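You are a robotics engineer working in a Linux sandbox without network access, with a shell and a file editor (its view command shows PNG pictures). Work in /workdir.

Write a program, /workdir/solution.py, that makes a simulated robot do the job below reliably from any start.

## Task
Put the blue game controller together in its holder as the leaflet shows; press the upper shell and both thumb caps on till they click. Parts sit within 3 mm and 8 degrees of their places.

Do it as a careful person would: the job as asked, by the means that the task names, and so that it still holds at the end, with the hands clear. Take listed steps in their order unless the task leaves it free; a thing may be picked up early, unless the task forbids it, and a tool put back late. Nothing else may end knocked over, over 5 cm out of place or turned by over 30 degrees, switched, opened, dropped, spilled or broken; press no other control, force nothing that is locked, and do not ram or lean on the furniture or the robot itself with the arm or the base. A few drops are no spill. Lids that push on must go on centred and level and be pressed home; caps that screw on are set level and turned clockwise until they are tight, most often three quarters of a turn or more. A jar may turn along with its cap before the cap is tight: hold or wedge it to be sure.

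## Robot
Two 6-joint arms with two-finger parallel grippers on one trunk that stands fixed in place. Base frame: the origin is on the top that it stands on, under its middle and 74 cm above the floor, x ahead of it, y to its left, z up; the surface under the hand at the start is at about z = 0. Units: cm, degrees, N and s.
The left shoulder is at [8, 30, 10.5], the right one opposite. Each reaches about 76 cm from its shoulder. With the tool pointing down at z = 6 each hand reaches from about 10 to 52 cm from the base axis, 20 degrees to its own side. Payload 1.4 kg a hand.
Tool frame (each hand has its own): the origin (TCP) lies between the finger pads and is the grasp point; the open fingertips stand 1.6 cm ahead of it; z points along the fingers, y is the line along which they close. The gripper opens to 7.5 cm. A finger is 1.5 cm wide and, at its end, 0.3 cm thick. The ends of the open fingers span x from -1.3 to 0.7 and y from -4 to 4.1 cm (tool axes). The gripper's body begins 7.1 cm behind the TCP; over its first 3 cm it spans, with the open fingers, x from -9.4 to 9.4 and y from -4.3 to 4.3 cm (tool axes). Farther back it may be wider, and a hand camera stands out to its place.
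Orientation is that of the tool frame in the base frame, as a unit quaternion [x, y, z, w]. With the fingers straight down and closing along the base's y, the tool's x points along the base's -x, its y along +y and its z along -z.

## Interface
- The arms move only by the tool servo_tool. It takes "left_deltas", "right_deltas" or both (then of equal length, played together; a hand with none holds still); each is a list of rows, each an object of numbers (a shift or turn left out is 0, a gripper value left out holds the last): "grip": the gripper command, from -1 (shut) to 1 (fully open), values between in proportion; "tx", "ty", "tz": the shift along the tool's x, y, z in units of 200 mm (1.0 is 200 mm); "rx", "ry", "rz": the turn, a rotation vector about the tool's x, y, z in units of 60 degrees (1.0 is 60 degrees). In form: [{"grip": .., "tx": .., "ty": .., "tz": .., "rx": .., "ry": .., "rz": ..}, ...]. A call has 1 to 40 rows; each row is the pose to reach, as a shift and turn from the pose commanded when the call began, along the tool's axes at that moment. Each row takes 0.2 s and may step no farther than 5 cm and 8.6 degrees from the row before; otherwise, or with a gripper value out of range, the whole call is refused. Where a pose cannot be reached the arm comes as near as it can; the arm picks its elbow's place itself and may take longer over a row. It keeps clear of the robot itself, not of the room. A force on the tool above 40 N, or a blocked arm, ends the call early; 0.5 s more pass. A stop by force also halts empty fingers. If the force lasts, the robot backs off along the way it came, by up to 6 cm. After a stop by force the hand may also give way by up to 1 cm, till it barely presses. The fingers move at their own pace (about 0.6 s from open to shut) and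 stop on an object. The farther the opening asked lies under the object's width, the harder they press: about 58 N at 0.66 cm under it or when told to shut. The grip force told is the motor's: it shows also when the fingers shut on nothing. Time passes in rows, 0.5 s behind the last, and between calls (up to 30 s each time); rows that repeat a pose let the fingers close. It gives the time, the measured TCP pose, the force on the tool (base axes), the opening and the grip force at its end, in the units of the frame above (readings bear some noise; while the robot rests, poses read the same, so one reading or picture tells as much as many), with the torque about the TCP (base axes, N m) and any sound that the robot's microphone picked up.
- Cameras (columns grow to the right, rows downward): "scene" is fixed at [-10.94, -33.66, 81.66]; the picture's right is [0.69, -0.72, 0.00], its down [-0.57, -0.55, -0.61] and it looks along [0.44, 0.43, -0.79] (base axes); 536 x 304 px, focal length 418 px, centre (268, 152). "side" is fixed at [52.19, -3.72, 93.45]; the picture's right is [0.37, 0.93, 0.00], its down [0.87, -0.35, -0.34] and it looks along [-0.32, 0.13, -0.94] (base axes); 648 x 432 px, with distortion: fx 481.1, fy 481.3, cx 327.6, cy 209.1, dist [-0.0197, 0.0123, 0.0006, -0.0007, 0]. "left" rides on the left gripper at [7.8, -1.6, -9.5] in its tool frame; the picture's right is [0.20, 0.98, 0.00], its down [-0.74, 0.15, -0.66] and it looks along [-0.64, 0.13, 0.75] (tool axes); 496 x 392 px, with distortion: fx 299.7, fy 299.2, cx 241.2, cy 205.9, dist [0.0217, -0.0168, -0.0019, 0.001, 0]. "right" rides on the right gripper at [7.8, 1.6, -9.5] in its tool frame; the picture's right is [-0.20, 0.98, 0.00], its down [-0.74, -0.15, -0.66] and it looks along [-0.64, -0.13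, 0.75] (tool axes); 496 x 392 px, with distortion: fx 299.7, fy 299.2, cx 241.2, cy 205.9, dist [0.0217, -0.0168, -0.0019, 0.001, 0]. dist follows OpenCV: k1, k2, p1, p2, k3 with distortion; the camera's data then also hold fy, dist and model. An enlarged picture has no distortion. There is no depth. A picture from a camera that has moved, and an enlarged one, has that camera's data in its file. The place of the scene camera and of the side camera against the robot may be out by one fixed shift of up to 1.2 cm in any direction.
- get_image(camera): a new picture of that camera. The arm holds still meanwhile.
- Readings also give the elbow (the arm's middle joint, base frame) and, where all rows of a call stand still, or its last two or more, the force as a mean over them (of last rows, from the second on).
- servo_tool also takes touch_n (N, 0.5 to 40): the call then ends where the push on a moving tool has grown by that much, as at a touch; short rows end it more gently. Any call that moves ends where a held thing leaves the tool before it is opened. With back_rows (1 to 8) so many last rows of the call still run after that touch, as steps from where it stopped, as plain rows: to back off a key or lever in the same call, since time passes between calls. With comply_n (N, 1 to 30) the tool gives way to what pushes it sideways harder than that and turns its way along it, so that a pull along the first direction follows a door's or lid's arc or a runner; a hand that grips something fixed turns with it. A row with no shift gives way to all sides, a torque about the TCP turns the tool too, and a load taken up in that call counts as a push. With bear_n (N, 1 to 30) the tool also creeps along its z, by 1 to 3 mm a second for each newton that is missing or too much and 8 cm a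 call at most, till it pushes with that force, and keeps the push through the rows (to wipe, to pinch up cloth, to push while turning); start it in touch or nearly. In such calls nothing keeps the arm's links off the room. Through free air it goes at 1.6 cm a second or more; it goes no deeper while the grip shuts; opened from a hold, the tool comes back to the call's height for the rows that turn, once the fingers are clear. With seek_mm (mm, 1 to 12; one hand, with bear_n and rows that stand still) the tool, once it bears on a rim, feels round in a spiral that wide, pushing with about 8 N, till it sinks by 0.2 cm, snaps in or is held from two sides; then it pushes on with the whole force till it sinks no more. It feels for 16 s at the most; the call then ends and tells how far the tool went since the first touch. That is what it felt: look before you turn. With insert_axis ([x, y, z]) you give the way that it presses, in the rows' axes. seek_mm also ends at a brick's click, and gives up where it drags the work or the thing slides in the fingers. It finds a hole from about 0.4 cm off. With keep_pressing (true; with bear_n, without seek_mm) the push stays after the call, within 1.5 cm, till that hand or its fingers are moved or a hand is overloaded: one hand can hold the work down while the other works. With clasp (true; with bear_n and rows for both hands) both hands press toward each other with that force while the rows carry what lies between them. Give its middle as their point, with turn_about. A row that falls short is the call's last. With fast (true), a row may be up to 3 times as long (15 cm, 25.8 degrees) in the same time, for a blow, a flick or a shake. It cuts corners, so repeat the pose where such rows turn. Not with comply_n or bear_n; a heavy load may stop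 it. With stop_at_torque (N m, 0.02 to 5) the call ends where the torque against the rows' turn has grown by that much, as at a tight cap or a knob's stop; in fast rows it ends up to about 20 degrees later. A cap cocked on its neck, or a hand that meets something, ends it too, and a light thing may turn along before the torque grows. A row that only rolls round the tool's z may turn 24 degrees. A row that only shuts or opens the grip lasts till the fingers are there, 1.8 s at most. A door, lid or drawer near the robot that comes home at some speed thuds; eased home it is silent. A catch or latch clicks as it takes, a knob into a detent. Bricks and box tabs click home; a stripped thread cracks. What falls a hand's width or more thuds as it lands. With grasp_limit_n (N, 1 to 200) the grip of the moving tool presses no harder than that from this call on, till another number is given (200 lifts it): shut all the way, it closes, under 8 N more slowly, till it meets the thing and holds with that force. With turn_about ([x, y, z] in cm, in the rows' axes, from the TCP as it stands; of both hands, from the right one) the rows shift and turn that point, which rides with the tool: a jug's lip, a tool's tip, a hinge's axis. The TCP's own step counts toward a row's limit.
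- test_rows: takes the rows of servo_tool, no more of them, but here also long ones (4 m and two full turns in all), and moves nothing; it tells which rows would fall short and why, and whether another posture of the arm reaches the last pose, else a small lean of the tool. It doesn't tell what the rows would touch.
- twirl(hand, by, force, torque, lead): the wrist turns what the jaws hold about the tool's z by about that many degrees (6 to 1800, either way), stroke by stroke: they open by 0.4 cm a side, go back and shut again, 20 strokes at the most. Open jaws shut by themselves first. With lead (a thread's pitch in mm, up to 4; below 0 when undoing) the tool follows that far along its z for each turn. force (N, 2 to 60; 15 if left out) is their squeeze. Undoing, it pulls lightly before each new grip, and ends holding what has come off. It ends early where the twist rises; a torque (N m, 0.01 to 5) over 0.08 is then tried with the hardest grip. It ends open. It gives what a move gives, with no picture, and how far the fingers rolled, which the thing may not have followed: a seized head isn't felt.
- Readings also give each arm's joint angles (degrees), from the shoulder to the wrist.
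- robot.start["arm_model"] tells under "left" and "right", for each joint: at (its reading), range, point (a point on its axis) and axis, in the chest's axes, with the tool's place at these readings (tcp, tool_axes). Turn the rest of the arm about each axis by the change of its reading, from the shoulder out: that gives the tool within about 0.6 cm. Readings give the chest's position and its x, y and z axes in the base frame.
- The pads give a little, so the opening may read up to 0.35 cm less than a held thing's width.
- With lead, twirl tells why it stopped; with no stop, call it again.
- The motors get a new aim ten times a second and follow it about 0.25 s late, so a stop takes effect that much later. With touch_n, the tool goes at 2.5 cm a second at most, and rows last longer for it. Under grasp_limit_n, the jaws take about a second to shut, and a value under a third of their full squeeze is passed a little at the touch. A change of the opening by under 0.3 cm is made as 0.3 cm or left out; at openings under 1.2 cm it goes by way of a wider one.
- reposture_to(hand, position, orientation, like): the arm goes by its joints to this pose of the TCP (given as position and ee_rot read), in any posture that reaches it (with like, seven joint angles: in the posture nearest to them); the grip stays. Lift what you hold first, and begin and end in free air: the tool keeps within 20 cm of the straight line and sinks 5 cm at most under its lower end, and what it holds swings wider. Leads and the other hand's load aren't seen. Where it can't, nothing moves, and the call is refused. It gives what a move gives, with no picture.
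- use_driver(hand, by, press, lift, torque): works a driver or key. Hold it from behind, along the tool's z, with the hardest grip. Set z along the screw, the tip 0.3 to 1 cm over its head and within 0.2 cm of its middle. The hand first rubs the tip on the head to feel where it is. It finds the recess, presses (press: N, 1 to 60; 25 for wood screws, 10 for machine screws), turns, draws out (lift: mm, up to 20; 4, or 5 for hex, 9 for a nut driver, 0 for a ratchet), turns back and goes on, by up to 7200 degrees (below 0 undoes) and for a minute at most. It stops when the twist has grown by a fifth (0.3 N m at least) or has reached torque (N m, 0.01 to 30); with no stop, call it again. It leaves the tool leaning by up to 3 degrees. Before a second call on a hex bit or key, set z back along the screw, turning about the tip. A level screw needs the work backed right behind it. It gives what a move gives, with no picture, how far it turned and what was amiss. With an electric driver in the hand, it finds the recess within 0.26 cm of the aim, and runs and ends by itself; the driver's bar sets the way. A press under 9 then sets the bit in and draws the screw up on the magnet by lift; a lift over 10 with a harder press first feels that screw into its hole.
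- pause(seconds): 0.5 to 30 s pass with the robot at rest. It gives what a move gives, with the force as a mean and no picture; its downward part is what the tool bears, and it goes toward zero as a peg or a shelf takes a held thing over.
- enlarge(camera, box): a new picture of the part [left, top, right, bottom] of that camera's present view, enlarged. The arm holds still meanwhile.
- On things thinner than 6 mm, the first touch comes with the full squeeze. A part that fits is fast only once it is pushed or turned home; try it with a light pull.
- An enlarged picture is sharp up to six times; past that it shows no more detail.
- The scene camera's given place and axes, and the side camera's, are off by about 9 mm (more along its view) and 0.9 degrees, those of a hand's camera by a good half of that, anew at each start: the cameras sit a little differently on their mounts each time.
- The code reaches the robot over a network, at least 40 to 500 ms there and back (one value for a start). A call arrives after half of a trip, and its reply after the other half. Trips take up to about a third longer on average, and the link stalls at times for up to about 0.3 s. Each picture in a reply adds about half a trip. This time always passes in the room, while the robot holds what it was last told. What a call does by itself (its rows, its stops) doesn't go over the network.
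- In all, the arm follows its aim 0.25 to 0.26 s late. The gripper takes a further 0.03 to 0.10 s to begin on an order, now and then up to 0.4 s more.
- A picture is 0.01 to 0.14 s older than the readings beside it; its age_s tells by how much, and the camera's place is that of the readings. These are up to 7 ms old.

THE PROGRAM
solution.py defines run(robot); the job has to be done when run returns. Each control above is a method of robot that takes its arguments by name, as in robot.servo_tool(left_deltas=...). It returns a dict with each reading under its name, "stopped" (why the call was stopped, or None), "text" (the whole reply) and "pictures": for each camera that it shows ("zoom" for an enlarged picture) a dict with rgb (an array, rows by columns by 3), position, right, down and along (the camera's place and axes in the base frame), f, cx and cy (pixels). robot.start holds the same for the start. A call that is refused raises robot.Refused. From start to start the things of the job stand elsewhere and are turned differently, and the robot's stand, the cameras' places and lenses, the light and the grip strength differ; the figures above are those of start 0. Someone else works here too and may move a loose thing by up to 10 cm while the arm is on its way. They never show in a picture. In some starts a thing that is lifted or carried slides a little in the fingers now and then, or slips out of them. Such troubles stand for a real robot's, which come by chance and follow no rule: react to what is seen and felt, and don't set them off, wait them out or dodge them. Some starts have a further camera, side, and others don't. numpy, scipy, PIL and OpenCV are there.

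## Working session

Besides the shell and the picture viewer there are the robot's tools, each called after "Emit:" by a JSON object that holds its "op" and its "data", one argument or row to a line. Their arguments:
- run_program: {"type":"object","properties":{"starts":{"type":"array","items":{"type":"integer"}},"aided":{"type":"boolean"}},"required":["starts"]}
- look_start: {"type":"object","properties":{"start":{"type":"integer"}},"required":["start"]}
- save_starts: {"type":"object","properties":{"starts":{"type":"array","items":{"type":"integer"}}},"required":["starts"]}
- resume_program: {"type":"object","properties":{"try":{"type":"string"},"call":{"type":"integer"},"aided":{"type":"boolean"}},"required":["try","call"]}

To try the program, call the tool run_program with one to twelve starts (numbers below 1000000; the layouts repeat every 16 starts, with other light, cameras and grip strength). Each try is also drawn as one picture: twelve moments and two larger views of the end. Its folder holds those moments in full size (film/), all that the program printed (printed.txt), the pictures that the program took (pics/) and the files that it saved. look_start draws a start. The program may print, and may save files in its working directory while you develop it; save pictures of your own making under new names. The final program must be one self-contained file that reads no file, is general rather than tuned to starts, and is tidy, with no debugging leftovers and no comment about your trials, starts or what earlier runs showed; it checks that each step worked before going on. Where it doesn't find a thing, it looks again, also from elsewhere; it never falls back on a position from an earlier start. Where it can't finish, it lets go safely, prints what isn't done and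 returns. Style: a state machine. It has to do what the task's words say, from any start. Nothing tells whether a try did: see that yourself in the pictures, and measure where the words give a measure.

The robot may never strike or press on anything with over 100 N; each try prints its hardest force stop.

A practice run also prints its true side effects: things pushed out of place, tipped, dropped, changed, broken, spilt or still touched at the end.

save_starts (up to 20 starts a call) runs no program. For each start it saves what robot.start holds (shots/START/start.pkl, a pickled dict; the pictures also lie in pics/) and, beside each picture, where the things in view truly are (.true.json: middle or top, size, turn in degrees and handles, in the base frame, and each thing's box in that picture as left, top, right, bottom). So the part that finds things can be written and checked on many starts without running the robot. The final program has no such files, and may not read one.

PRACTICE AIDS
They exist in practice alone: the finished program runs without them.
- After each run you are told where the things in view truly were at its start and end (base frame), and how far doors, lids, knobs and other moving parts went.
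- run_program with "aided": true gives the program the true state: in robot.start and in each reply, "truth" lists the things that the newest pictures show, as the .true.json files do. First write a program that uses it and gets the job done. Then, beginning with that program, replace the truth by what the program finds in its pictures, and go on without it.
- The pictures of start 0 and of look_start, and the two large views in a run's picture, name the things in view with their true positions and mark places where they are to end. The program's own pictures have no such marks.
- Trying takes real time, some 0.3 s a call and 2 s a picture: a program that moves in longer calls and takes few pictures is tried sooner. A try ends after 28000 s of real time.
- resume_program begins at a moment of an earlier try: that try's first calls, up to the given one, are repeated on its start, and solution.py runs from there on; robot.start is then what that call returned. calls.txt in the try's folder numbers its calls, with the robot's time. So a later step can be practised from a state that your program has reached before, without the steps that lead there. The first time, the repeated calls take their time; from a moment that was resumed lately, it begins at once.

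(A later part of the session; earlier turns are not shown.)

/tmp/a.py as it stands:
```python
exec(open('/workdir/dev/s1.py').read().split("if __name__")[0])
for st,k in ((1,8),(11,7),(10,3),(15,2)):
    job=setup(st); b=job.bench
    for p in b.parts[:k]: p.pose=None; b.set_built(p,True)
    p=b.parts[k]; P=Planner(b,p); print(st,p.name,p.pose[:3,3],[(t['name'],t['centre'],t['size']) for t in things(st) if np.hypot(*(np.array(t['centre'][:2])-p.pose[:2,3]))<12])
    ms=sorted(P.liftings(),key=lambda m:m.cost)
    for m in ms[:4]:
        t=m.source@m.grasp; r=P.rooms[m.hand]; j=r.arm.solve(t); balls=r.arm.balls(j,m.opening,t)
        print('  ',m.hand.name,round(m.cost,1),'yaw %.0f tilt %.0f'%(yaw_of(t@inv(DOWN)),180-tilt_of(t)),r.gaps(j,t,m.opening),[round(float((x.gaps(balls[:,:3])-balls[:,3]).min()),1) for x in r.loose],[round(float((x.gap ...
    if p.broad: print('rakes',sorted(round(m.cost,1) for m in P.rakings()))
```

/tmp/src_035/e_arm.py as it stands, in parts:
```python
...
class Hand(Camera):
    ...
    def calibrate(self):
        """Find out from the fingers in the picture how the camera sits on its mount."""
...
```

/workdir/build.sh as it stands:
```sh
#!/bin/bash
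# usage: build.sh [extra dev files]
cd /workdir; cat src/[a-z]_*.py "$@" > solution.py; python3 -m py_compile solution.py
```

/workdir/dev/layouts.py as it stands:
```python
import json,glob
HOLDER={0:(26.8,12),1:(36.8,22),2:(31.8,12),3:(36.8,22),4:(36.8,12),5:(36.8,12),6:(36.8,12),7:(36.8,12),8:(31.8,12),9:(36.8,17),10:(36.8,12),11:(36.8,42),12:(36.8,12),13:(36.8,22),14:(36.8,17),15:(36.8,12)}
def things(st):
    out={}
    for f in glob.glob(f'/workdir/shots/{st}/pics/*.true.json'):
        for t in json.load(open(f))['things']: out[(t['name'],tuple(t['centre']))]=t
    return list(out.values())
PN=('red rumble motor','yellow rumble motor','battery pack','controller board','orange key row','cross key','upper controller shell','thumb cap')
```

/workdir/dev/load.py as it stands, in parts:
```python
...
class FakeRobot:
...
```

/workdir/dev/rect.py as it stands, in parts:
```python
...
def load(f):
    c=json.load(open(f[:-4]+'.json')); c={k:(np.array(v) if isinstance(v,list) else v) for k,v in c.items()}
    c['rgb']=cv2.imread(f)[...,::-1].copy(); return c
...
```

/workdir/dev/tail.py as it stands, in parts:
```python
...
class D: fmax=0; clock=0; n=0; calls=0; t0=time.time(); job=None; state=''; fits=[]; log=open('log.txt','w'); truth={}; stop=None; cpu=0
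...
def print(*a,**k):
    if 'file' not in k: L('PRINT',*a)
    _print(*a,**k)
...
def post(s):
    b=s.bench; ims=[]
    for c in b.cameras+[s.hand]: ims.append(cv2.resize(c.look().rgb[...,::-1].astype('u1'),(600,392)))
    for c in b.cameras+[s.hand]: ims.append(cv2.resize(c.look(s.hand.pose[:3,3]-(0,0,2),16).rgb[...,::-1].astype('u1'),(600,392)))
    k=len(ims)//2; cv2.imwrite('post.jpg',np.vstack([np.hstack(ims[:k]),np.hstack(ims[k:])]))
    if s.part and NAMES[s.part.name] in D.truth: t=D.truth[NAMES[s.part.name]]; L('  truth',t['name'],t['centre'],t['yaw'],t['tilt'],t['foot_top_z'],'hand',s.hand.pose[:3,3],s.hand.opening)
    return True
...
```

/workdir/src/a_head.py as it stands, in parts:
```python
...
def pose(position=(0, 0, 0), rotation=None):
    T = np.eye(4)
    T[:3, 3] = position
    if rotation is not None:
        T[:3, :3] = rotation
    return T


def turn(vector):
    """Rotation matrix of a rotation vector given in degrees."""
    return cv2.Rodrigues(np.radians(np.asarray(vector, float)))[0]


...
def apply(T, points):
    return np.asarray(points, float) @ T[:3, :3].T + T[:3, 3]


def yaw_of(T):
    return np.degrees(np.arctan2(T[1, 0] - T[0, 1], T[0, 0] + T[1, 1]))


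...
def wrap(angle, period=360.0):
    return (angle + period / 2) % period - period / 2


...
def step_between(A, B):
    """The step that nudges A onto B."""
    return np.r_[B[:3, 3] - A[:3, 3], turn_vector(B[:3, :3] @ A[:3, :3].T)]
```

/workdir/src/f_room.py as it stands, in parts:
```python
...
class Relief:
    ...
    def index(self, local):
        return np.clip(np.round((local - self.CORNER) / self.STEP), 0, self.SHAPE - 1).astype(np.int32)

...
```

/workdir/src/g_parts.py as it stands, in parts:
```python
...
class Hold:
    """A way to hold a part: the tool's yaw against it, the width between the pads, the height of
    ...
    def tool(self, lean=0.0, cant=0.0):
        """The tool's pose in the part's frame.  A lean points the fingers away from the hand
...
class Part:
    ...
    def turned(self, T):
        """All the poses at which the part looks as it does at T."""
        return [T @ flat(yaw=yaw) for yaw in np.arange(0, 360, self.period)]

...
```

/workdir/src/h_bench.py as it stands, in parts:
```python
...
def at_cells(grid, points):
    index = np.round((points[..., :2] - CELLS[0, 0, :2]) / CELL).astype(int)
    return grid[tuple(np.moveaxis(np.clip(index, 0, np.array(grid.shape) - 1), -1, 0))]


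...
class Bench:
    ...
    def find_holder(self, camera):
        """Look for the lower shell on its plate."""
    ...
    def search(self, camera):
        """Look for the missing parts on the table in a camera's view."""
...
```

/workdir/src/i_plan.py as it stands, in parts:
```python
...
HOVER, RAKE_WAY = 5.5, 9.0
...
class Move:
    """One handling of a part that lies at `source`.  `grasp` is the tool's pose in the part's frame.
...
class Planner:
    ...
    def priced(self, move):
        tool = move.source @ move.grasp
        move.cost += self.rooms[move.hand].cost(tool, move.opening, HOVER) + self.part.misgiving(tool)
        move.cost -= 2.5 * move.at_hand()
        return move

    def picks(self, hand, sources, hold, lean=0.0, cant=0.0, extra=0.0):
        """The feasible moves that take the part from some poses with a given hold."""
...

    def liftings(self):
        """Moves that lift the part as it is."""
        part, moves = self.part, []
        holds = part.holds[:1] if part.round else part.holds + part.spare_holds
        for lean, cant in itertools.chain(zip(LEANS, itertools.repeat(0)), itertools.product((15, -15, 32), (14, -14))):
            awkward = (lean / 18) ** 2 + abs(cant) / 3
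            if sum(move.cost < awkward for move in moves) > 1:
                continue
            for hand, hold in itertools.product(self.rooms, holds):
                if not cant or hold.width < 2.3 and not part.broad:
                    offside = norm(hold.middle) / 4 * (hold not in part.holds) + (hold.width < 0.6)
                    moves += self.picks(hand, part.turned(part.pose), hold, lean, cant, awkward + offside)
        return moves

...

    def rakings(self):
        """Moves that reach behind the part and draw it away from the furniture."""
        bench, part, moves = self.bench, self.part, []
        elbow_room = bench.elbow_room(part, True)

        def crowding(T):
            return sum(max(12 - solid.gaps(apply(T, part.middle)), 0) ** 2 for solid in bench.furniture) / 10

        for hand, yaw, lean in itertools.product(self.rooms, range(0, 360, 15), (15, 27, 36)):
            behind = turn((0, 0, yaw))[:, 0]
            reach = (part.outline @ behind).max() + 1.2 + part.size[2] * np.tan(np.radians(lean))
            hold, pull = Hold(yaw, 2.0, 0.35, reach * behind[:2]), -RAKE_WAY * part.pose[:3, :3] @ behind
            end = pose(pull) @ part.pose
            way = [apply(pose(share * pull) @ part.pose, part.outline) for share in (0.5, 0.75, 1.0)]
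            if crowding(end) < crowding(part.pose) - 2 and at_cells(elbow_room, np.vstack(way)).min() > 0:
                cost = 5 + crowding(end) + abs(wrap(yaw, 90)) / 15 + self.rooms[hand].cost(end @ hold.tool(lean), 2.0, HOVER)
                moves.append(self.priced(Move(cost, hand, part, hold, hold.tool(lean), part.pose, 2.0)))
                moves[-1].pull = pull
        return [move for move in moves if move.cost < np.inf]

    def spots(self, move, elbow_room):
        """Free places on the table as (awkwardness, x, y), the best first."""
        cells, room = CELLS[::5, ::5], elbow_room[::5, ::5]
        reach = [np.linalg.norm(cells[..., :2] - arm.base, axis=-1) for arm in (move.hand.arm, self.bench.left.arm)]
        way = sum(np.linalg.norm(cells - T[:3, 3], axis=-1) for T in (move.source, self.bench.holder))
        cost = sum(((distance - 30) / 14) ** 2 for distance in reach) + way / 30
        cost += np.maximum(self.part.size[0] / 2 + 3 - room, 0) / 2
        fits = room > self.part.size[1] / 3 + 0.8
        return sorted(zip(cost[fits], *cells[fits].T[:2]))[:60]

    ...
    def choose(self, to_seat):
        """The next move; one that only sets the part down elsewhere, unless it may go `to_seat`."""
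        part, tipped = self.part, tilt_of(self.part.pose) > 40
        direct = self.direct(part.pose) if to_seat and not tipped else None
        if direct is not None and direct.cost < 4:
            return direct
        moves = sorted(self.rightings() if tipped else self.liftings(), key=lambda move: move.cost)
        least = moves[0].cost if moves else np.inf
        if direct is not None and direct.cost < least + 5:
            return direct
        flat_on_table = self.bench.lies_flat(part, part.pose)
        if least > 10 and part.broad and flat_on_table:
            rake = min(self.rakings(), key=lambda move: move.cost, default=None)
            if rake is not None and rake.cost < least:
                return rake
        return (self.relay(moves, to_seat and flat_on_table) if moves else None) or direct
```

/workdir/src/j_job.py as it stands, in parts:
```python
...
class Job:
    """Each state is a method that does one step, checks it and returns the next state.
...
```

```bash
cd /workdir && python3 - <<'E'
p='src/i_plan.py'; s=open(p).read()
a=s.index("    def rakings(self):"); b=s.index("    def spots(self")
s=s[:a]+'''    def rakings(self):
        """Moves that reach behind the part and draw it to where it is easier to lift."""
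        part, moves = self.part, []
        elbow_room = self.bench.elbow_room(part, True)
        for hand, yaw, lean in itertools.product(self.rooms, range(0, 360, 10), (15, 27, 36, 43)):
            behind = turn((0, 0, yaw))[:, 0]
            reach = (part.outline @ behind).max() + 1.0
            hold, pull = Hold(yaw, 1.5, 0.35, reach * behind[:2]), -RAKE_WAY * part.pose[:3, :3] @ behind
            way = [apply(pose(share * pull) @ part.pose, part.outline) for share in (0.5, 0.75, 1.0)]
            if at_cells(elbow_room, np.vstack(way)).min() > 0:
                cost = 3 + abs(wrap(yaw, 90)) / 15 + self.rooms[hand].cost(pose(pull) @ part.pose @ hold.tool(lean), hold.width, HOVER)
                moves.append(self.priced(Move(cost, hand, part, hold, hold.tool(lean), part.pose, hold.width)))
                moves[-1].pull = pull
        moves = sorted((move for move in moves if move.cost < np.inf), key=lambda move: move.cost)[:4]
        for move in moves:
            move.cost += min((onward.cost for onward in self.liftings(pose(move.pull) @ part.pose)), default=np.inf)
        return moves

'''+s[b:]
s=s.replace('''    def liftings(self):
        """Moves that lift the part as it is."""''','''    def liftings(self, source):
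        """Moves that lift the part as it is from a pose."""''')
s=s.replace("self.picks(hand, part.turned(part.pose), hold, lean, cant, awkward + offside)","self.picks(hand, part.turned(source), hold, lean, cant, awkward + offside)")
s=s.replace("else self.liftings(), key","else self.liftings(part.pose), key")
open(p,'w').write(s)
E
sed -i 's/P.liftings()/P.liftings(p.pose)/; s/round(m.cost,1) for m in P.rakings()/(round(m.cost,1),m.hold.yaw,m.pull.round(1).tolist(),round(180-tilt_of(m.grasp))) for m in P.rakings()/' /tmp/a.py; time python3 /tmp/a.py | cut -c1-250
```

```text
1 right thumb cap [48.4 20.9  0. ] [('thumb cap', [45.1, 13.2, 0.9], [2.0, 2.0, 1.7]), ('thumb cap', [48.4, 20.9, 0.9], [2.0, 2.0, 1.7]), ('lower controller shell', [36.8, 22.0, 1.7], [15.9, 9.1, 2.1])]
   left 0.8 yaw -1 tilt 15 (np.float64(2.536794734359134), np.float64(2.5)) [2.9, 2.5] [2.5, 35.0, 22.6, 17.4] [12.19 33.41 82.98 48.88 92.88 10.82]
   left 1.3 yaw -106 tilt 0 (np.float64(2.5238671411178544), np.float64(2.5)) [3.0, 2.5] [2.5, 29.7, 23.5, 15.2] [ 17.97  38.52  75.71  65.75  90.   -88.03]
   left 1.4 yaw 14 tilt 15 (np.float64(2.1609304666127898), np.float64(2.4417628127307993)) [2.7, 2.4] [2.2, 33.5, 22.6, 17.3] [12.29 33.8  82.26 50.42 96.58 25.52]
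   left 1.5 yaw -16 tilt 15 (np.float64(2.084347672183341), np.float64(2.4417628127307993)) [2.6, 2.4] [2.1, 33.8, 22.5, 17.4] [12.07 33.33 83.12 48.58 88.98 -3.79]
11 left thumb cap [49.8 46.8  0. ] [('thumb cap', [49.8, 46.8, 0.9], [2.0, 2.0, 1.7])]
   left 2.3 yaw 21 tilt 27 (np.float64(2.930845704050384), np.float64(1.2105525103679273)) [13.3, 1.2, 2.0] [2.9, 33.3, 23.0, 23.5] [-20.99  30.17  90.3   32.53  90.     0.01]
   left 2.3 yaw 6 tilt 27 (np.float64(3.4514881146101715), np.float64(1.2601528426802355)) [13.3, 1.3, 2.5] [3.5, 34.0, 22.8, 23.7] [-22.41  30.7   89.34  33.91  82.63 -14.71]
   left 2.4 yaw 126 tilt 15 (np.float64(2.2633151478554794), np.float64(2.0)) [11.7, 2.7, 2.0] [2.3, 35.2, 13.2, 25.9] [-31.86  44.36  69.57  64.96  75.04  94.29]
   left 2.4 yaw -9 tilt 27 (np.float64(3.3590760857207442), np.float64(1.4922614024754455)) [13.1, 1.5, 2.0] [3.4, 33.5, 21.4, 24.0] [-23.72  32.31  86.45  38.03  75.79 -29.79]
10 board [54.5 40.7  0. ] [('controller board', [54.5, 40.7, 1.1], [12.4, 4.4, 2.1]), ('small board rest', [49.5, 33.1, 0.7], [8.6, 2.6, 1.4])]
   left 19.3 yaw -6 tilt 27 (np.float64(1.145891143218364), np.float64(2.0)) [20.8, 23.4, 25.2, 11.3, 26.3, 13.9, 2.0] [1.1, 56.2, 1.4, 22.7] [-10.79  47.53  59.78  46.7   82.45 -15.06]
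   left 21.3 yaw 24 tilt 43 (np.float64(0.6950385853947125), np.float64(0.6580361637968726)) [17.6, 22.8, 24.0, 13.0, 24.9, 7.6, 0.7] [0.7, 55.3, 2.1, 21.8] [ -6.72  33.84  89.74  14.74 101.69  12.82]
   left 22.3 yaw -6 tilt 27 (np.float64(1.145891143218364), np.float64(2.5)) [20.8, 23.4, 25.2, 11.3, 26.3, 13.9, 2.5] [1.1, 56.2, 1.4, 22.7] [-10.79  47.53  59.78  46.7   82.45 -15.06]
   left 23.9 yaw 24 tilt 43 (np.float64(0.6950385853947125), np.float64(0.6580361637968726)) [17.6, 22.8, 24.0, 13.0, 24.9, 7.6, 0.7] [0.7, 55.3, 2.1, 21.8] [ -6.72  33.84  89.74  14.74 101.69  12.82]
rakes []
15 battery [58.7 39.5  0. ] [('battery pack', [58.7, 39.5, 0.6], [4.8, 3.0, 1.1])]
   left 34.4 yaw 10 tilt 36 (np.float64(0.36405991679895777), np.float64(0.5)) [1.8, 20.6, 24.6, 29.1, 17.1, 36.2, 10.5, 0.5] [0.6, 55.9, 0.4, 22.4] [-10.25  37.5   82.41  24.08  89.85  -0.2 ]
   left 46.4 yaw 10 tilt 43 (np.float64(0.6159150567105414), np.float64(-0.22146314078401685)) [0.1, 20.3, 24.7, 28.9, 16.8, 36.6, 9.8, -0.2] [0.6, 55.8, 0.6, 22.3] [-10.26  32.9   93.6   10.5   89.82  -0.19]
rakes [(np.float64(23.5), 270, [-8.9, -1.6, 0.0], 36), (np.float64(34.6), 270, [-8.9, -1.6, 0.0], 27), (np.float64(59.8), 260, [-9.0, 0.0, 0.0], 36), (np.float64(60.7), 260, [-9.0, 0.0, 0.0], 27)]
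real	0m4.624s
user	0m4.678s
sys	0m0.166s
```

```bash
cd /workdir && cat > dev/r.py <<'E'
def _stop(s,n):
    if n in ('recover','give_up') and s.bench.holder is not None:
        post(s); os.rename('post.jpg','post%04d.jpg'%D.calls)
    return D.calls>1500
D.stop=_stop
E
./build.sh dev/tail.py dev/r.py && python3 - <<'E'
exec(open('/workdir/dev/load.py').read())
for st in (2,7,10):
    job=Job(FakeRobot(st)); b=job.bench; t=time.time()
    for h in (b.left,b.right): h.calibrate(); print(st,h.calibrated,step_between(h.arm.camera,h.mount))
    print(any(b.find_holder(c) for c in b.cameras),b.holder[:2,3],yaw_of(b.holder),time.time()-t)
    for c in b.cameras: b.search(c)
    print([(p.name,None if p.pose is None else p.pose[:2,3].round(1)) for p in b.parts],time.time()-t)
E
```

```text
2 True [ 0.13 -0.02 -0.17 -0.49  0.09  0.22]
2 True [ 0.75  0.68  0.32 -0.2  -0.18  0.01]
True [30.99 10.61] -90.18534968492368 4.194554805755615
[('red motor', None), ('yellow motor', None), ('battery', None), ('board', None), ('key row', None), ('cross key', None), ('upper shell', array([ 30.9, -11.8])), ('left thumb cap', None), ('right thumb cap', None)] 19.921481370925903
7 True [-0.32  0.63  0.18 -0.05 -0.12 -0.  ]
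7 True [-0.29 -0.12  0.41 -0.35 -0.05  0.04]
True [36.43 13.32] -89.55318229775051 3.7726736068725586
[('red motor', None), ('yellow motor', None), ('battery', array([30.1, 41.3])), ('board', array([18. , 31.6])), ('key row', None), ('cross key', None), ('upper shell', array([35.6, -4.8])), ('left thumb cap', None), ('right thumb cap', None)] 26.19734477996826
10 True [ 0.   -0.11  0.37 -0.12  0.13  0.07]
10 True [ 0.38  0.19  0.72 -0.12  0.16 -0.24]
True [36.84 11.58] -89.84833325165872 2.8399569988250732
[('red motor', None), ('yellow motor', None), ('battery', array([17.1, 13.5])), ('board', None), ('key row', None), ('cross key', None), ('upper shell', None), ('left thumb cap', None), ('right thumb cap', None)] 19.18919348716736
```

Emit:
{"op": "run_program", "data": {
  "starts": [2,4,5,7,8,10,12,15],
  "aided": true
}}

```text
start 2: the program ran to its end; ended at 740 s after 833 calls; force stops 0; side effects: none; picture: runs/036_start2/film.png
truly, at the start (base frame, cm): red rumble motor middle [23.5, 9.4, 1.2], turned -37.0 degrees; yellow rumble motor middle [25.0, 32.5, 1.2], turned -89.0 degrees; battery pack middle [19.9, 22.9, 0.6], turned -139.0 degrees; controller board middle [39.6, 34.1, 2.3], turned -41.0 degrees; cross key middle [9.8, 9.2, 0.9], turned -68.0 degrees; orange key row middle [19.5, -15.7, 0.9], turned 168.0 degrees; upper controller shell middle [31.6, -10.4, 1.0], turned -72.0 degrees; thumb cap middle [18.0, -8.5, 0.9], turned -147.0 degrees; thumb cap middle [20.3, 15.4, 0.9], turned -114.0 degrees; small board rest middle [39.8, 28.8, 0.7], turned -109.0 degrees; keypad board middle [42.0, -35.0, 2.4], turned -90.0 degrees; long board rest middle [42.0, -35.0, 0.7], turned -90.0 degrees; key switch middle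 [27.8, -30.5, 0.8], turned -90.0 degrees; key switch middle [28.2, -25.5, 0.8], turned -90.0 degrees; key switch middle [28.2, -35.5, 0.8], turned -90.0 degrees; key switch middle [22.0, -25.5, 0.8], turned -90.0 degrees
truly, at the end (base frame, cm): controller board middle [33.5, 11.9, 3.2], turned -91.0 degrees; cross key middle [32.7, 11.9, 3.2], turned -1.0 degrees; orange key row middle [34.9, 11.9, 3.2], turned -90.0 degrees; upper controller shell middle [31.8, 12.0, 2.8], turned -90.0 degrees; thumb cap middle [33.6, 16.9, 4.3], turned -164.0 degrees; thumb cap middle [33.5, 6.9, 4.3], turned -115.0 degrees; small board rest middle [39.8, 28.8, 0.7], turned -109.0 degrees; keypad board middle [42.0, -35.0, 2.4], turned -90.0 degrees; long board rest middle [42.0, -35.0, 0.7], turned -90.0 degrees; key switch middle [27.8, -30.5, 0.8], turned -90.0 degrees; key switch middle [28.2, -25.5, 0.8], turned -90.0 degrees; key switch middle [28.2, -35.5, 0.8], turned -90.0 degrees; key switch middle [22.0, -25.5, 0.8], turned -90.0 degrees; lower controller shell middle [31.8, 12.0, 1.7], turned -90.0 degrees; keypad case middle [31.2, -50.0, 1.0], turned -90.0 degrees; leaflet middle [58.6, 12.0, 13.3], turned -90.0 degrees
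board: the board isn't where it was seen
cross key: it doesn't go into its seat
cross key: it doesn't go into its seat
the controller is assembled

start 4: the program ran to its end; ended at 843 s after 716 calls; force stops 0; side effects: none; picture: runs/036_start4/film.png
truly, at the start (base frame, cm): red rumble motor middle [39.0, 39.5, 1.2], turned 83.0 degrees; yellow rumble motor middle [21.1, 39.5, 1.2], turned -130.0 degrees; battery pack middle [34.8, 30.7, 0.6], turned -79.0 degrees; controller board middle [36.0, 30.3, 2.2], turned 178.0 degrees; cross key middle [34.5, -3.1, 0.9], turned -56.0 degrees; orange key row middle [27.1, -5.9, 0.9], turned -124.0 degrees; upper controller shell middle [19.7, 13.4, 1.0], turned -172.0 degrees; thumb cap middle [48.1, 7.7, 0.9], turned -91.0 degrees; thumb cap middle [48.7, 20.3, 0.9], turned 156.0 degrees; small board rest middle [46.5, 31.0, 0.7], turned -90.0 degrees; key switch middle [32.8, -30.5, 0.8], turned -90.0 degrees; keypad board middle [47.0, -35.0, 2.4], turned -90.0 degrees; key switch middle [33.2, -25.5, 0.8], turned -90.0 degrees; key switch middle [33.2, -35.5, 0.8], turned -90.0 degrees; long board rest middle [47.0, -35.0, 0.7], turned -90.0 degrees; key switch middle [27.4, -30.5, 0.8], turned -90.0 degrees
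truly, at the end (base frame, cm): controller board middle [38.5, 11.9, 3.2], turned -90.0 degrees; cross key middle [37.7, 11.9, 3.2], turned 90.0 degrees; orange key row middle [39.9, 11.9, 3.2], turned -90.0 degrees; upper controller shell middle [36.8, 11.9, 2.8], turned -90.0 degrees; thumb cap middle [38.5, 16.9, 4.3], turned -136.0 degrees; thumb cap middle [38.5, 6.9, 4.3], turned -85.0 degrees; small board rest middle [46.5, 31.0, 0.7], turned -90.0 degrees; key switch middle [32.8, -30.5, 0.8], turned -90.0 degrees; keypad board middle [47.0, -35.0, 2.4], turned -90.0 degrees; key switch middle [33.2, -25.5, 0.8], turned -90.0 degrees; key switch middle [33.2, -35.5, 0.8], turned -90.0 degrees; long board rest middle [47.0, -35.0, 0.7], turned -90.0 degrees; key switch middle [27.4, -30.5, 0.8], turned -90.0 degrees; key switch middle [27.0, -25.5, 0.8], turned -90.0 degrees; lower controller shell middle [36.8, 11.9, 1.7], turned -91.0 degrees; keypad case middle [36.2, -50.0, 1.0], turned -90.0 degrees
red motor: the red motor isn't where it was seen
the controller is assembled

start 5: the program ran to its end; ended at 752 s after 656 calls; force stops 0; side effects: none; picture: runs/036_start5/film.png
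truly, at the start (base frame, cm): red rumble motor middle [12.6, -0.5, 1.2], turned 64.0 degrees; yellow rumble motor middle [25.0, 39.2, 1.2], turned -55.0 degrees; battery pack middle [23.4, 5.5, 0.6], turned 101.0 degrees; controller board middle [44.3, 36.4, 2.0], turned 112.0 degrees; cross key middle [24.7, 17.8, 0.9], turned 168.0 degrees; orange key row middle [59.8, -13.0, 0.9], turned -153.0 degrees; upper controller shell middle [32.6, -8.7, 1.0], turned -107.0 degrees; thumb cap middle [47.0, 5.5, 0.9], turned 83.0 degrees; thumb cap middle [15.6, 7.7, 0.9], turned 145.0 degrees; small board rest middle [44.7, 28.6, 0.7], turned -102.0 degrees; key switch middle [32.8, -30.5, 0.8], turned -90.0 degrees; keypad board middle [47.0, -35.0, 2.4], turned -90.0 degrees; key switch middle [33.2, -25.5, 0.8], turned -90.0 degrees; key switch middle [33.2, -35.5, 0.8], turned -90.0 degrees; long board rest middle [47.0, -35.0, 0.7], turned -90.0 degrees; key switch middle [27.4, -30.5, 0.8], turned -90.0 degrees
truly, at the end (base frame, cm): yellow rumble motor middle [34.3, 6.0, 2.1], turned -71.0 degrees; battery pack middle [38.6, 11.9, 1.5], turned 90.0 degrees; controller board middle [38.5, 11.9, 3.2], turned -91.0 degrees; cross key middle [37.7, 11.9, 3.2], turned -180.0 degrees; orange key row middle [40.0, 11.9, 3.2], turned -91.0 degrees; upper controller shell middle [36.8, 11.9, 2.8], turned -90.0 degrees; thumb cap middle [38.5, 6.9, 4.3], turned 98.0 degrees; thumb cap middle [38.6, 16.9, 4.3], turned 174.0 degrees; small board rest middle [44.7, 28.6, 0.7], turned -102.0 degrees; key switch middle [32.8, -30.5, 0.8], turned -90.0 degrees; key switch middle [33.2, -25.5, 0.8], turned -90.0 degrees; keypad board middle [47.0, -35.0, 2.4], turned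 -90.0 degrees; key switch middle [33.2, -35.5, 0.8], turned -90.0 degrees; long board rest middle [47.0, -35.0, 0.7], turned -90.0 degrees; key switch middle [27.4, -30.5, 0.8], turned -90.0 degrees; key switch middle [27.0, -25.5, 0.8], turned -90.0 degrees
red motor: the red motor isn't where it was seen
the controller is assembled

start 7: the program ran to its end; ended at 690 s after 625 calls; force stops 0; side effects: none; picture: runs/036_start7/film.png
truly, at the start (base frame, cm): red rumble motor middle [16.6, 0.3, 1.2], turned 105.0 degrees; yellow rumble motor middle [45.6, 20.8, 1.2], turned 177.0 degrees; battery pack middle [30.4, 39.7, 0.6], turned -94.0 degrees; controller board middle [18.3, 30.5, 1.1], turned -88.0 degrees; cross key middle [13.1, 24.4, 0.9], turned -93.0 degrees; orange key row middle [28.1, 10.0, 0.9], turned -105.0 degrees; upper controller shell middle [35.4, -6.4, 1.0], turned -86.0 degrees; thumb cap middle [37.1, -23.3, 0.9], turned -83.0 degrees; thumb cap middle [23.3, -9.0, 0.9], turned 172.0 degrees; small board rest middle [46.5, 31.0, 0.7], turned -90.0 degrees; key switch middle [32.8, -30.5, 0.8], turned -90.0 degrees; keypad board middle [47.0, -35.0, 2.4], turned -90.0 degrees; key switch middle [33.2, -25.5, 0.8], turned -90.0 degrees; key switch middle [33.2, -35.5, 0.8], turned -90.0 degrees; long board rest middle [47.0, -35.0, 0.7], turned -90.0 degrees; key switch middle [27.4, -30.5, 0.8], turned -90.0 degrees
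truly, at the end (base frame, cm): red rumble motor middle [34.3, 17.9, 2.1], turned 150.0 degrees; yellow rumble motor middle [34.2, 6.1, 2.1], turned -137.0 degrees; battery pack middle [38.4, 12.0, 1.5], turned -90.0 degrees; controller board middle [38.5, 12.0, 3.2], turned -91.0 degrees; cross key middle [37.7, 12.0, 3.2], turned -1.0 degrees; orange key row middle [39.9, 11.9, 3.2], turned -91.0 degrees; upper controller shell middle [36.7, 12.0, 2.8], turned -90.0 degrees; thumb cap middle [38.4, 7.0, 4.3], turned 53.0 degrees; thumb cap middle [38.5, 17.0, 4.3], turned 127.0 degrees; small board rest middle [46.5, 31.0, 0.7], turned -90.0 degrees; key switch middle [32.8, -30.5, 0.8], turned -90.0 degrees; key switch middle [33.2, -25.5, 0.8], turned -90.0 degrees; keypad board middle [47.0, -35.0, 2.4], turned -90.0 degrees; key switch middle [33.2, -35.5, 0.8], turned -90.0 degrees; long board rest middle [47.0, -35.0, 0.7], turned -90.0 degrees; key switch middle [27.4, -30.5, 0.8], turned -90.0 degrees
the controller is assembled

start 8: the program ran to its end; ended at 685 s after 723 calls; force stops 0; side effects: none; picture: runs/036_start8/film.png
truly, at the start (base frame, cm): red rumble motor middle [31.7, 0.2, 1.2], turned 5.0 degrees; yellow rumble motor middle [26.0, 32.3, 1.2], turned -80.0 degrees; battery pack middle [34.9, 25.9, 0.6], turned 16.0 degrees; controller board middle [15.0, 24.5, 1.1], turned 93.0 degrees; cross key middle [16.0, 6.4, 0.9], turned -84.0 degrees; orange key row middle [13.9, -9.3, 0.9], turned 161.0 degrees; upper controller shell middle [33.2, -17.4, 1.0], turned -5.0 degrees; thumb cap middle [45.5, 5.5, 0.9], turned -147.0 degrees; thumb cap middle [44.0, 11.3, 0.9], turned -25.0 degrees; small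 board rest middle [41.5, 31.0, 0.7], turned -90.0 degrees; keypad board middle [42.0, -35.0, 2.4], turned -90.0 degrees; key switch middle [27.8, -30.5, 0.8], turned -90.0 degrees; key switch middle [28.2, -25.5, 0.8], turned -90.0 degrees; key switch middle [28.2, -35.5, 0.8], turned -90.0 degrees; key switch middle [22.4, -30.5, 0.8], turned -90.0 degrees; key switch middle [22.0, -25.5, 0.8], turned -90.0 degrees
truly, at the end (base frame, cm): red rumble motor middle [29.3, 17.9, 2.1], turned 66.0 degrees; yellow rumble motor middle [29.3, 6.1, 2.1], turned -138.0 degrees; controller board middle [33.5, 12.0, 3.2], turned -90.0 degrees; cross key middle [32.7, 12.0, 3.2], turned 0.0 degrees; orange key row middle [34.9, 12.0, 3.2], turned 90.0 degrees; upper controller shell middle [31.8, 12.0, 2.8], turned -90.0 degrees; thumb cap middle [33.5, 7.0, 4.3], turned 140.0 degrees; thumb cap middle [33.5, 17.0, 4.3], turned 66.0 degrees; small board rest middle [41.5, 31.0, 0.7], turned -90.0 degrees; keypad board middle [42.0, -35.0, 2.4], turned -90.0 degrees; key switch middle [27.8, -30.5, 0.8], turned -90.0 degrees; key switch middle [28.2, -25.5, 0.8], turned -90.0 degrees; key switch middle [28.2, -35.5, 0.8], turned -90.0 degrees; key switch middle [22.4, -30.5, 0.8], turned -90.0 degrees; key switch middle [22.0, -25.5, 0.8], turned -90.0 degrees; lower controller shell middle [31.8, 12.0, 1.7], turned -90.0 degrees
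cross key: it doesn't go into its seat
the controller is assembled

start 10: the program ran to its end; ended at 635 s after 615 calls; force stops 0; side effects: none; picture: runs/036_start10/film.png
truly, at the start (base frame, cm): red rumble motor middle [18.4, -0.4, 1.2], turned 168.0 degrees; yellow rumble motor middle [41.9, 26.0, 1.2], turned 65.0 degrees; battery pack middle [16.9, 14.2, 0.6], turned -94.0 degrees; controller board middle [54.5, 40.7, 1.1], turned 159.0 degrees; cross key middle [25.1, -4.7, 0.9], turned 128.0 degrees; orange key row middle [44.7, 4.5, 0.9], turned -128.0 degrees; upper controller shell middle [35.8, -9.6, 1.0], turned -99.0 degrees; thumb cap middle [20.7, 21.2, 0.9], turned 47.0 degrees; thumb cap middle [45.7, -1.4, 0.9], turned 115.0 degrees; key switch middle [32.8, -30.5, 0.8], turned -90.0 degrees; keypad board middle [47.0, -35.0, 2.4], turned -90.0 degrees; key switch middle [33.2, -25.5, 0.8], turned -90.0 degrees; key switch middle [33.2, -35.5, 0.8], turned -90.0 degrees; long board rest middle [47.0, -35.0, 0.7], turned -90.0 degrees; small board rest middle [49.5, 33.1, 0.7], turned -89.0 degrees; key switch middle [27.4, -30.5, 0.8], turned -90.0 degrees
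truly, at the end (base frame, cm): red rumble motor middle [34.3, 17.9, 2.1], turned -162.0 degrees; battery pack middle [38.6, 11.9, 1.5], turned -90.0 degrees; controller board middle [38.5, 11.9, 3.2], turned -90.0 degrees; cross key middle [37.7, 11.9, 3.2], turned -180.0 degrees; orange key row middle [40.0, 11.9, 3.2], turned -89.0 degrees; upper controller shell middle [36.8, 12.0, 2.8], turned -90.0 degrees; thumb cap middle [38.6, 6.9, 4.3], turned 64.0 degrees; thumb cap middle [38.5, 16.9, 4.3], turned 87.0 degrees; key switch middle [32.8, -30.5, 0.8], turned -90.0 degrees; keypad board middle [47.0, -35.0, 2.4], turned -90.0 degrees; key switch middle [33.2, -25.5, 0.8], turned -90.0 degrees; key switch middle [33.2, -35.5, 0.8], turned -90.0 degrees; small board rest middle [49.5, 33.1, 0.7], turned -89.0 degrees; key switch middle [27.4, -30.5, 0.8], turned -90.0 degrees; key switch middle [27.0, -25.5, 0.8], turned -90.0 degrees; key switch middle [27.0, -35.5, 0.8], turned -90.0 degrees
the controller is assembled

start 12: the program ran to its end; ended at 861 s after 696 calls; force stops 0; side effects: none; picture: runs/036_start12/film.png
truly, at the start (base frame, cm): red rumble motor middle [18.1, -6.0, 1.2], turned -178.0 degrees; yellow rumble motor middle [26.5, 13.9, 1.2], turned 137.0 degrees; battery pack middle [35.7, 36.7, 0.6], turned -159.0 degrees; controller board middle [20.3, 24.5, 1.1], turned -92.0 degrees; cross key middle [45.9, 5.8, 0.9], turned 115.0 degrees; orange key row middle [22.2, -12.5, 0.9], turned 6.0 degrees; upper controller shell middle [40.4, -9.4, 1.0], turned 88.0 degrees; thumb cap middle [27.0, -7.3, 0.9], turned -56.0 degrees; thumb cap middle [49.7, 11.4, 0.9], turned -116.0 degrees; small board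 rest middle [46.5, 31.0, 0.7], turned -90.0 degrees; key switch middle [32.8, -30.5, 0.8], turned -90.0 degrees; keypad board middle [47.0, -35.0, 2.4], turned -90.0 degrees; key switch middle [33.2, -25.5, 0.8], turned -90.0 degrees; key switch middle [33.2, -35.5, 0.8], turned -90.0 degrees; key switch middle [27.4, -30.5, 0.8], turned -90.0 degrees; key switch middle [27.0, -25.5, 0.8], turned -90.0 degrees
truly, at the end (base frame, cm): red rumble motor middle [34.4, 17.9, 2.1], turned -133.0 degrees; yellow rumble motor middle [34.4, 6.0, 2.1], turned 141.0 degrees; battery pack middle [38.5, 12.0, 1.5], turned 90.0 degrees; controller board middle [38.5, 11.9, 3.2], turned -90.0 degrees; cross key middle [45.9, 5.8, 0.9], turned 115.0 degrees; orange key row middle [22.2, -12.5, 0.9], turned 6.0 degrees; upper controller shell middle [40.4, -9.4, 1.0], turned 88.0 degrees; thumb cap middle [27.0, -7.3, 0.9], turned -56.0 degrees; thumb cap middle [49.7, 11.4, 0.9], turned -116.0 degrees; key switch middle [32.8, -30.5, 0.8], turned -90.0 degrees; keypad board middle [47.0, -35.0, 2.4], turned -90.0 degrees; key switch middle [33.2, -25.5, 0.8], turned -90.0 degrees; key switch middle [33.2, -35.5, 0.8], turned -90.0 degrees; long board rest middle [47.0, -35.0, 0.7], turned -90.0 degrees; key switch middle [27.4, -30.5, 0.8], turned -90.0 degrees; key switch middle [27.0, -25.5, 0.8], turned -90.0 degrees
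key row: no way to fetch the key row
key row: no way to fetch the key row
key row: no way to fetch the key row
key row: no way to fetch the key row
key row: no way to fetch the key row
key row: no way to fetch the key row
key row: no way to fetch the key row
key row: no way to fetch the key row
key row: no way to fetch the key row
key row: no way to fetch the key row
key row: no way to fetch the key row
key row: no way to fetch the key row
key row: no way to fetch the key row
not done: key row, cross key, upper shell, left thumb cap, right thumb cap

start 15: the program ran to its end; ended at 232 s after 247 calls; force stops 0; side effects: none; picture: runs/036_start15/film.png
truly, at the start (base frame, cm): red rumble motor middle [25.1, 12.7, 1.2], turned 132.0 degrees; yellow rumble motor middle [25.4, 1.3, 1.2], turned -96.0 degrees; battery pack middle [58.7, 39.5, 0.6], turned 100.0 degrees; controller board middle [37.7, 33.9, 1.1], turned 164.0 degrees; cross key middle [18.6, -11.1, 0.9], turned -39.0 degrees; orange key row middle [15.0, 2.5, 0.9], turned -106.0 degrees; upper controller shell middle [40.0, -10.1, 1.0], turned -90.0 degrees; thumb cap middle [20.3, 5.7, 0.9], turned -108.0 degrees; thumb cap middle [51.2, -12.6, 0.9], turned 27.0 degrees; small board rest middle [46.5, 31.0, 0.7], turned -90.0 degrees; key switch middle [32.8, -30.5, 0.8], turned -90.0 degrees; key switch middle [33.2, -25.5, 0.8], turned -90.0 degrees; keypad board middle [47.0, -35.0, 2.4], turned -90.0 degrees; key switch middle [33.2, -35.5, 0.8], turned -90.0 degrees; long board rest middle [47.0, -35.0, 0.7], turned -90.0 degrees; key switch middle [27.4, -30.5, 0.8], turned -90.0 degrees
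truly, at the end (base frame, cm): red rumble motor middle [34.3, 17.9, 2.1], turned 148.0 degrees; yellow rumble motor middle [34.2, 6.0, 2.1], turned -65.0 degrees; battery pack middle [58.7, 39.5, 0.6], turned 100.0 degrees; controller board middle [37.7, 33.9, 1.1], turned 164.0 degrees; cross key middle [18.6, -11.1, 0.9], turned -39.0 degrees; orange key row middle [15.0, 2.5, 0.9], turned -106.0 degrees; upper controller shell middle [40.0, -10.1, 1.0], turned -90.0 degrees; thumb cap middle [20.3, 5.7, 0.9], turned -108.0 degrees; thumb cap middle [51.2, -12.6, 0.9], turned 27.0 degrees; small board rest middle [46.5, 31.0, 0.7], turned -90.0 degrees; key switch middle [32.8, -30.5, 0.8], turned -90.0 degrees; key switch middle [33.2, -25.5, 0.8], turned -90.0 degrees; keypad board middle [47.0, -35.0, 2.4], turned -90.0 degrees; key switch middle [33.2, -35.5, 0.8], turned -90.0 degrees; long board rest middle [47.0, -35.0, 0.7], turned -90.0 degrees; key switch middle [27.4, -30.5, 0.8], turned -90.0 degrees
battery: no way to fetch the battery
battery: no way to fetch the battery
battery: no way to fetch the battery
battery: no way to fetch the battery
battery: no way to fetch the battery
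battery: no way to fetch the battery
battery: no way to fetch the battery
battery: no way to fetch the battery
battery: no way to fetch the battery
battery: no way to fetch the battery
battery: no way to fetch the battery
battery: no way to fetch the battery
battery: no way to fetch the battery
not done: battery, board, key row, cross key, upper shell, left thumb cap, right thumb cap
```

```bash
cd /workdir; ./lg 036_start12 | awk '/plan key row/{c++} c>=1' | head -30; echo; ./lg 036_start15 'xxxx' | awk '/next_part yellow/{c++} c>=1' | head -30
```

```text
[232 338s] == plan key row (t 0)
[232 339s] move right key row cost 0.5 (0, 0.84, [-1.2, 0.0]) open 2.4 tool yaw 7 tilt 0 from [ 22.05 -13.26 0. ] tilt 0 spot (array([21.5, 0. ]), 30, 0) 
[232 339s] == approach key row (t 0)
[238 344s] move left key row cost 3.5 (0, 0.84, [0.0, 0.0]) open 2.4 tool yaw 4 tilt 0 from [ 21.69 -11.73 0. ] tilt 0 spot None 
[238 344s] truth [22.2, -12.5, 0.9] 6.0 0 [0.0, 1.7]
[238 344s] == approach key row (t 0)
[244 351s] move right key row cost 0.2 (90, 4.39, [0.0, 0.0]) open 6.0 tool yaw 97 tilt 0 from [ 21.3 -13.81 -0. ] tilt 0 spot (array([21.5, 0. ]), 0, 0) 
[244 351s] truth [22.2, -12.5, 0.9] 6.0 0 [0.0, 1.7]
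[244 351s] == approach key row (t 0)
[250 357s] move left key row cost 3.3 (0, 0.84, [0.0, 0.0]) open 2.4 tool yaw 4 tilt 0 from [ 21.29 -11.78 -0. ] tilt 0 spot None 
[250 357s] truth [22.2, -12.5, 0.9] 6.0 0 [0.0, 1.7]
[250 357s] == approach key row (t 0)
[256 364s] move right key row cost 0.2 (90, 4.39, [0.0, 0.0]) open 6.0 tool yaw 97 tilt 0 from [ 21.2 -13.77 -0. ] tilt 0 spot (array([21.5, 0. ]), 0, 0) 
[256 364s] truth [22.2, -12.5, 0.9] 6.0 0 [0.0, 1.7]
[256 364s] == approach key row (t 0)
[262 371s] move left key row cost 3.3 (0, 0.84, [0.0, 0.0]) open 2.4 tool yaw 4 tilt 0 from [ 21.27 -11.82 -0. ] tilt 0 spot None 
[262 371s] truth [22.2, -12.5, 0.9] 6.0 0 [0.0, 1.7]
[262 371s] == approach key row (t 0)
[268 379s] move right key row cost 0.3 (90, 4.39, [0.0, 0.0]) open 6.0 tool yaw 97 tilt 0 from [ 21.43 -13.71 -0. ] tilt 0 spot (array([21.5, 0. ]), 0, 0) 
[268 379s] truth [22.2, -12.5, 0.9] 6.0 0 [0.0, 1.7]
[268 379s] == approach key row (t 0)
[274 386s] move left key row cost 3.6 (0, 0.84, [0.0, 0.0]) open 2.4 tool yaw 3 tilt 0 from [ 21.39 -11.88 -0. ] tilt 0 spot None 
[274 386s] truth [22.2, -12.5, 0.9] 6.0 0 [0.0, 1.7]
[274 386s] == approach key row (t 0)
[280 394s] move right key row cost 0.2 (90, 4.39, [0.0, 0.0]) open 6.0 tool yaw 97 tilt 0 from [ 21.42 -13.65 0. ] tilt 0 spot (array([21.5, 0. ]), 0, 0) 
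[280 394s] truth [22.2, -12.5, 0.9] 6.0 0 [0.0, 1.7]
[280 394s] == approach key row (t 0)
[286 401s] move left key row cost 3.4 (0, 0.84, [0.0, 0.0]) open 2.4 tool yaw 4 tilt 0 from [ 21.3 -11.82 -0. ] tilt 0 spot None 
[286 401s] truth [22.2, -12.5, 0.9] 6.0 0 [0.0, 1.7]
[286 401s] == approach key row (t 0)

[125 242s] == next_part yellow motor (t 0)
[125 242s] == plan battery (t 0)
[125 243s] move left battery cost 19.1 (270, 1.5, [-0.0, -2.5]) open 1.5 tool yaw 11 tilt 36 from [58.41 38.99 0. ] tilt 0 spot None [-8.84 -1.67 0. ] 
[125 243s] == approach battery (t 0)
[128 250s] #85 locate battery score 0.77 n 320 at [58.71 40.84 0.8 ] yaw 99.4 tilt 1.6 moved [-1.08 -0.59 0.8 1.58 0.44 9.44] left
[129 252s] PRINT battery: no way to fetch the battery
[129 252s] == recover battery (t 0)
[135 256s] truth battery pack [58.7, 39.5, 0.6] 100.0 0 [0.0, 1.1] hand [56.98 38.76 7.1 ] 1.46
[137 257s] == plan battery (t 161)
[137 257s] == search battery (t 161)
[140 260s] #87 locate battery score 0.37 n 270 at [59.24 38.86 0.52] yaw 98.7 tilt 0.8 moved [ -0.71 -0.12 0.52 0.79 -0.31 -13.78] left
[141 264s] #88 locate battery score 0.74 n 454 at [58.67 40.81 0.76] yaw 99.5 tilt 1.8 moved [-0.96 -0.39 0.76 1.61 0.71 9.54] left
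[141 264s] == plan battery (t 0)
[141 264s] PRINT battery: no way to fetch the battery
[141 264s] == recover battery (t 0)
[147 269s] truth battery pack [58.7, 39.5, 0.6] 100.0 0 [0.0, 1.1] hand [53.42 38.24 11.79] 7.48
[147 269s] == plan battery (t 0)
[147 269s] == search battery (t 0)
[149 272s] #91 locate battery score 0.37 n 271 at [59.23 38.85 0.55] yaw 99.3 tilt 1.1 moved [ -0.72 -0.12 0.55 1.14 -0.07 -20.66] left
[150 275s] #92 locate battery score 0.74 n 454 at [58.69 40.8 0.76] yaw 99.5 tilt 1.8 moved [-0.91 -0.35 0.76 1.56 0.81 2.01] left
[150 275s] == plan battery (t 0)
[150 275s] PRINT battery: no way to fetch the battery
[150 275s] == recover battery (t 0)
[156 280s] truth battery pack [58.7, 39.5, 0.6] 100.0 0 [0.0, 1.1] hand [53.42 38.24 11.79] 7.48
[156 280s] == plan battery (t 0)
[156 280s] == search battery (t 0)
[158 282s] #95 locate battery score 0.27 n 207 at [58.85 40.54 1.12] yaw 154.4 tilt 27.5 moved [-0.53 0.63 0.21 3.65 8.56 -1.01] left
[159 285s] #96 locate battery score 0.74 n 453 at [58.7 40.79 0.77] yaw 99.5 tilt 1.7 moved [-0.99 -0.41 0.77 1.5 0.89 -5.5 ] left
[159 285s] == plan battery (t 0)
[159 285s] PRINT battery: no way to fetch the battery
```

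```bash
cd /workdir && for r in runs/036_*; do awk -v r=$r '/== /{st=$4} /locate (battery|board|upper)/{ if(st=="approach") print r,$0}' $r/log.txt; done | sed 's/moved.*\] / /; s/runs.036_//; s/  */ /g' | awk '!s[$1 $6 $7]++ || 1' | cut -c1-120 | awk 'NR<=60'; grep -h "found" runs/036_start15/log.txt | head -9; python3 - <<'E'
import pickle,glob
for st in (12,15):
    d=pickle.load(open(sorted(glob.glob(f'/workdir/runs/036_start{st}/ck/*.pkl'))[-1],'rb')); print(d['holder'][:3,3],d['left']['error'].round(2),d['right']['error'].round(2))
E
```

```text
start10 [125 212s] #73 locate battery score 0.87 n 349 at [17.08 14.53 -0.06] yaw 85.9 tilt 0.4 left
start10 [162 260s] #89 locate board score 0.84 n 380 at [54.57 40.62 -0.17] yaw 159.6 tilt 0.5 left
start10 [192 289s] #96 locate board score 0.72 n 539 at [34.15 32.48 0.28] yaw -150.2 tilt 0.6 left
start10 [320 432s] #150 locate upper shell score 0.84 n 285 at [35.41 -7.88 -0.41] yaw -101.4 tilt 5.7 right
start10 [348 459s] #158 locate upper shell score 0.80 n 334 at [ 18.74 -11.11 0.37] yaw -27.5 tilt 0.3 left
start12 [123 226s] #71 locate battery score 0.78 n 293 at [36.05 37.56 -0.06] yaw 20.5 tilt 0.5 left
start12 [127 236s] #73 locate battery score 0.91 n 307 at [35.22 37.78 -0.57] yaw 20.5 tilt 1.0 left
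start12 [155 264s] #81 locate battery score 0.87 n 314 at [34.71 27.41 0.34] yaw -179.2 tilt 1.5 left
start12 [198 303s] #99 locate board score 0.73 n 510 at [20.55 23.99 -0.07] yaw -92.0 tilt 0.9 left
start15 [128 250s] #85 locate battery score 0.77 n 320 at [58.71 40.84 0.8 ] yaw 99.4 tilt 1.6 left
start15 [197 325s] #113 locate battery score 0.76 n 327 at [58.75 40.5 0.73] yaw 99.6 tilt 2.1 left
start2 [116 201s] #72 locate battery score 0.87 n 329 at [19.66 23.37 -0.3 ] yaw 40.9 tilt 0.6 left
start2 [153 242s] #88 locate board score 0.17 n 407 at [38.53 37.89 0.29] yaw 101.0 tilt 0.4 left
start2 [167 260s] #92 locate board score 0.74 n 391 at [34.89 40.06 -0.07] yaw -27.6 tilt 1.4 left
start2 [195 284s] #100 locate board score 0.76 n 575 at [30.64 34.27 -0.12] yaw -61.5 tilt 0.7 left
start2 [599 727s] #266 locate upper shell score 0.84 n 302 at [31.37 -9.37 0.01] yaw -72.8 tilt 2.4 right
start2 [629 758s] #274 locate upper shell score 0.67 n 323 at [18.46 0.89 0.48] yaw -118.4 tilt 0.9 left
start4 [266 509s] #176 locate board score 0.74 n 554 at [37.23 31.12 2.23] yaw 176.3 tilt 0.6 left
start4 [306 572s] #198 locate battery score 0.85 n 357 at [35.32 31.56 0.9 ] yaw 100.2 tilt 0.2 left
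start4 [350 624s] #218 locate board score 0.74 n 577 at [17.69 0.38 0.61] yaw -179.6 tilt 0.5 left
start4 [473 775s] #270 locate upper shell score 0.79 n 287 at [21.15 13.61 0.22] yaw -172.5 tilt 1.0 left
start5 [181 296s] #101 locate battery score 0.88 n 319 at [23.32 4.98 0.08] yaw 100.5 tilt 0.7 left
start5 [224 344s] #121 locate board score 0.72 n 597 at [44.04 36.59 0.92] yaw 112.6 tilt 7.1 left
start5 [250 372s] #129 locate board score 0.74 n 525 at [34.39 29.84 -0.03] yaw 179.8 tilt 0.6 left
start5 [398 544s] #185 locate upper shell score 0.85 n 297 at [32.57 -6.84 -0.99] yaw -107.4 tilt 4.8 right
start5 [428 578s] #193 locate upper shell score 0.77 n 360 at [19.95 -7.4 0.26] yaw -89.9 tilt 0.9 left
start7 [142 272s] #89 locate battery score 0.92 n 317 at [30.26 39.92 -0.17] yaw 86.8 tilt 1.0 left
start7 [168 294s] #97 locate battery score 0.87 n 347 at [34.37 27.43 0.08] yaw 89.9 tilt 0.9 left
start7 [205 330s] #113 locate board score 0.80 n 310 at [18.05 30.3 0.03] yaw -86.9 tilt 0.8 left
start7 [231 354s] #121 locate board score 0.79 n 533 at [34.1 32.58 0.03] yaw -59.9 tilt 1.0 left
start7 [375 516s] #179 locate upper shell score 0.86 n 285 at [35.36 -5.42 0.01] yaw -87.6 tilt 4.1 right
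start7 [404 549s] #187 locate upper shell score 0.76 n 290 at [19.47 0.92 0.09] yaw -88.1 tilt 0.5 left
start8 [147 248s] #88 locate battery score 0.81 n 354 at [34.81 26.17 -0.1 ] yaw 15.9 tilt 1.1 left
start8 [190 290s] #106 locate board score 0.79 n 488 at [14.41 24.06 -0. ] yaw 92.8 tilt 1.0 left
start8 [216 318s] #114 locate board score 0.69 n 533 at [21.8 -5.98 0.42] yaw 119.2 tilt 1.3 left
start8 [470 612s] #222 locate upper shell score 0.84 n 305 at [ 33.13 -17.81 -0.19] yaw -2.8 tilt 0.7 right
start8 [500 641s] #230 locate upper shell score 0.87 n 264 at [ 25.73 -10.68 0.34] yaw 28.3 tilt 0.2 left
[40 151s]   found red motor (array([24.87, 12.11,  0.  ]), 0)
[40 151s]   found yellow motor (array([25.13,  0.8 ,  0.  ]), 0)
[40 151s]   found battery (array([58.41, 38.99,  0.  ]), 101)
[40 151s]   found board (array([37.29, 33.44,  0.  ]), 164)
[40 151s]   found key row (array([14.73,  1.86,  0.  ]), 74)
[40 151s]   found cross key (array([ 18.45, -11.69,   0.  ]), 52)
[40 151s]   found upper shell (array([ 38.81, -11.47,   0.  ]), -90)
[40 151s]   found left thumb cap (array([20.17,  5.13,  0.  ]), 0)
[40 151s]   found right thumb cap None
[36.39249647 11.39274443  0.        ] [-0.3   0.96 -1.32  2.73  3.71 -5.94] [-0.    0.    0.21 -1.8   1.13 -0.  ]
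[36.39213082 11.50126401  0.        ] [-0.01  0.57 -0.87  1.35  3.05  0.49] [0. 0. 0. 0. 0. 0.]
```

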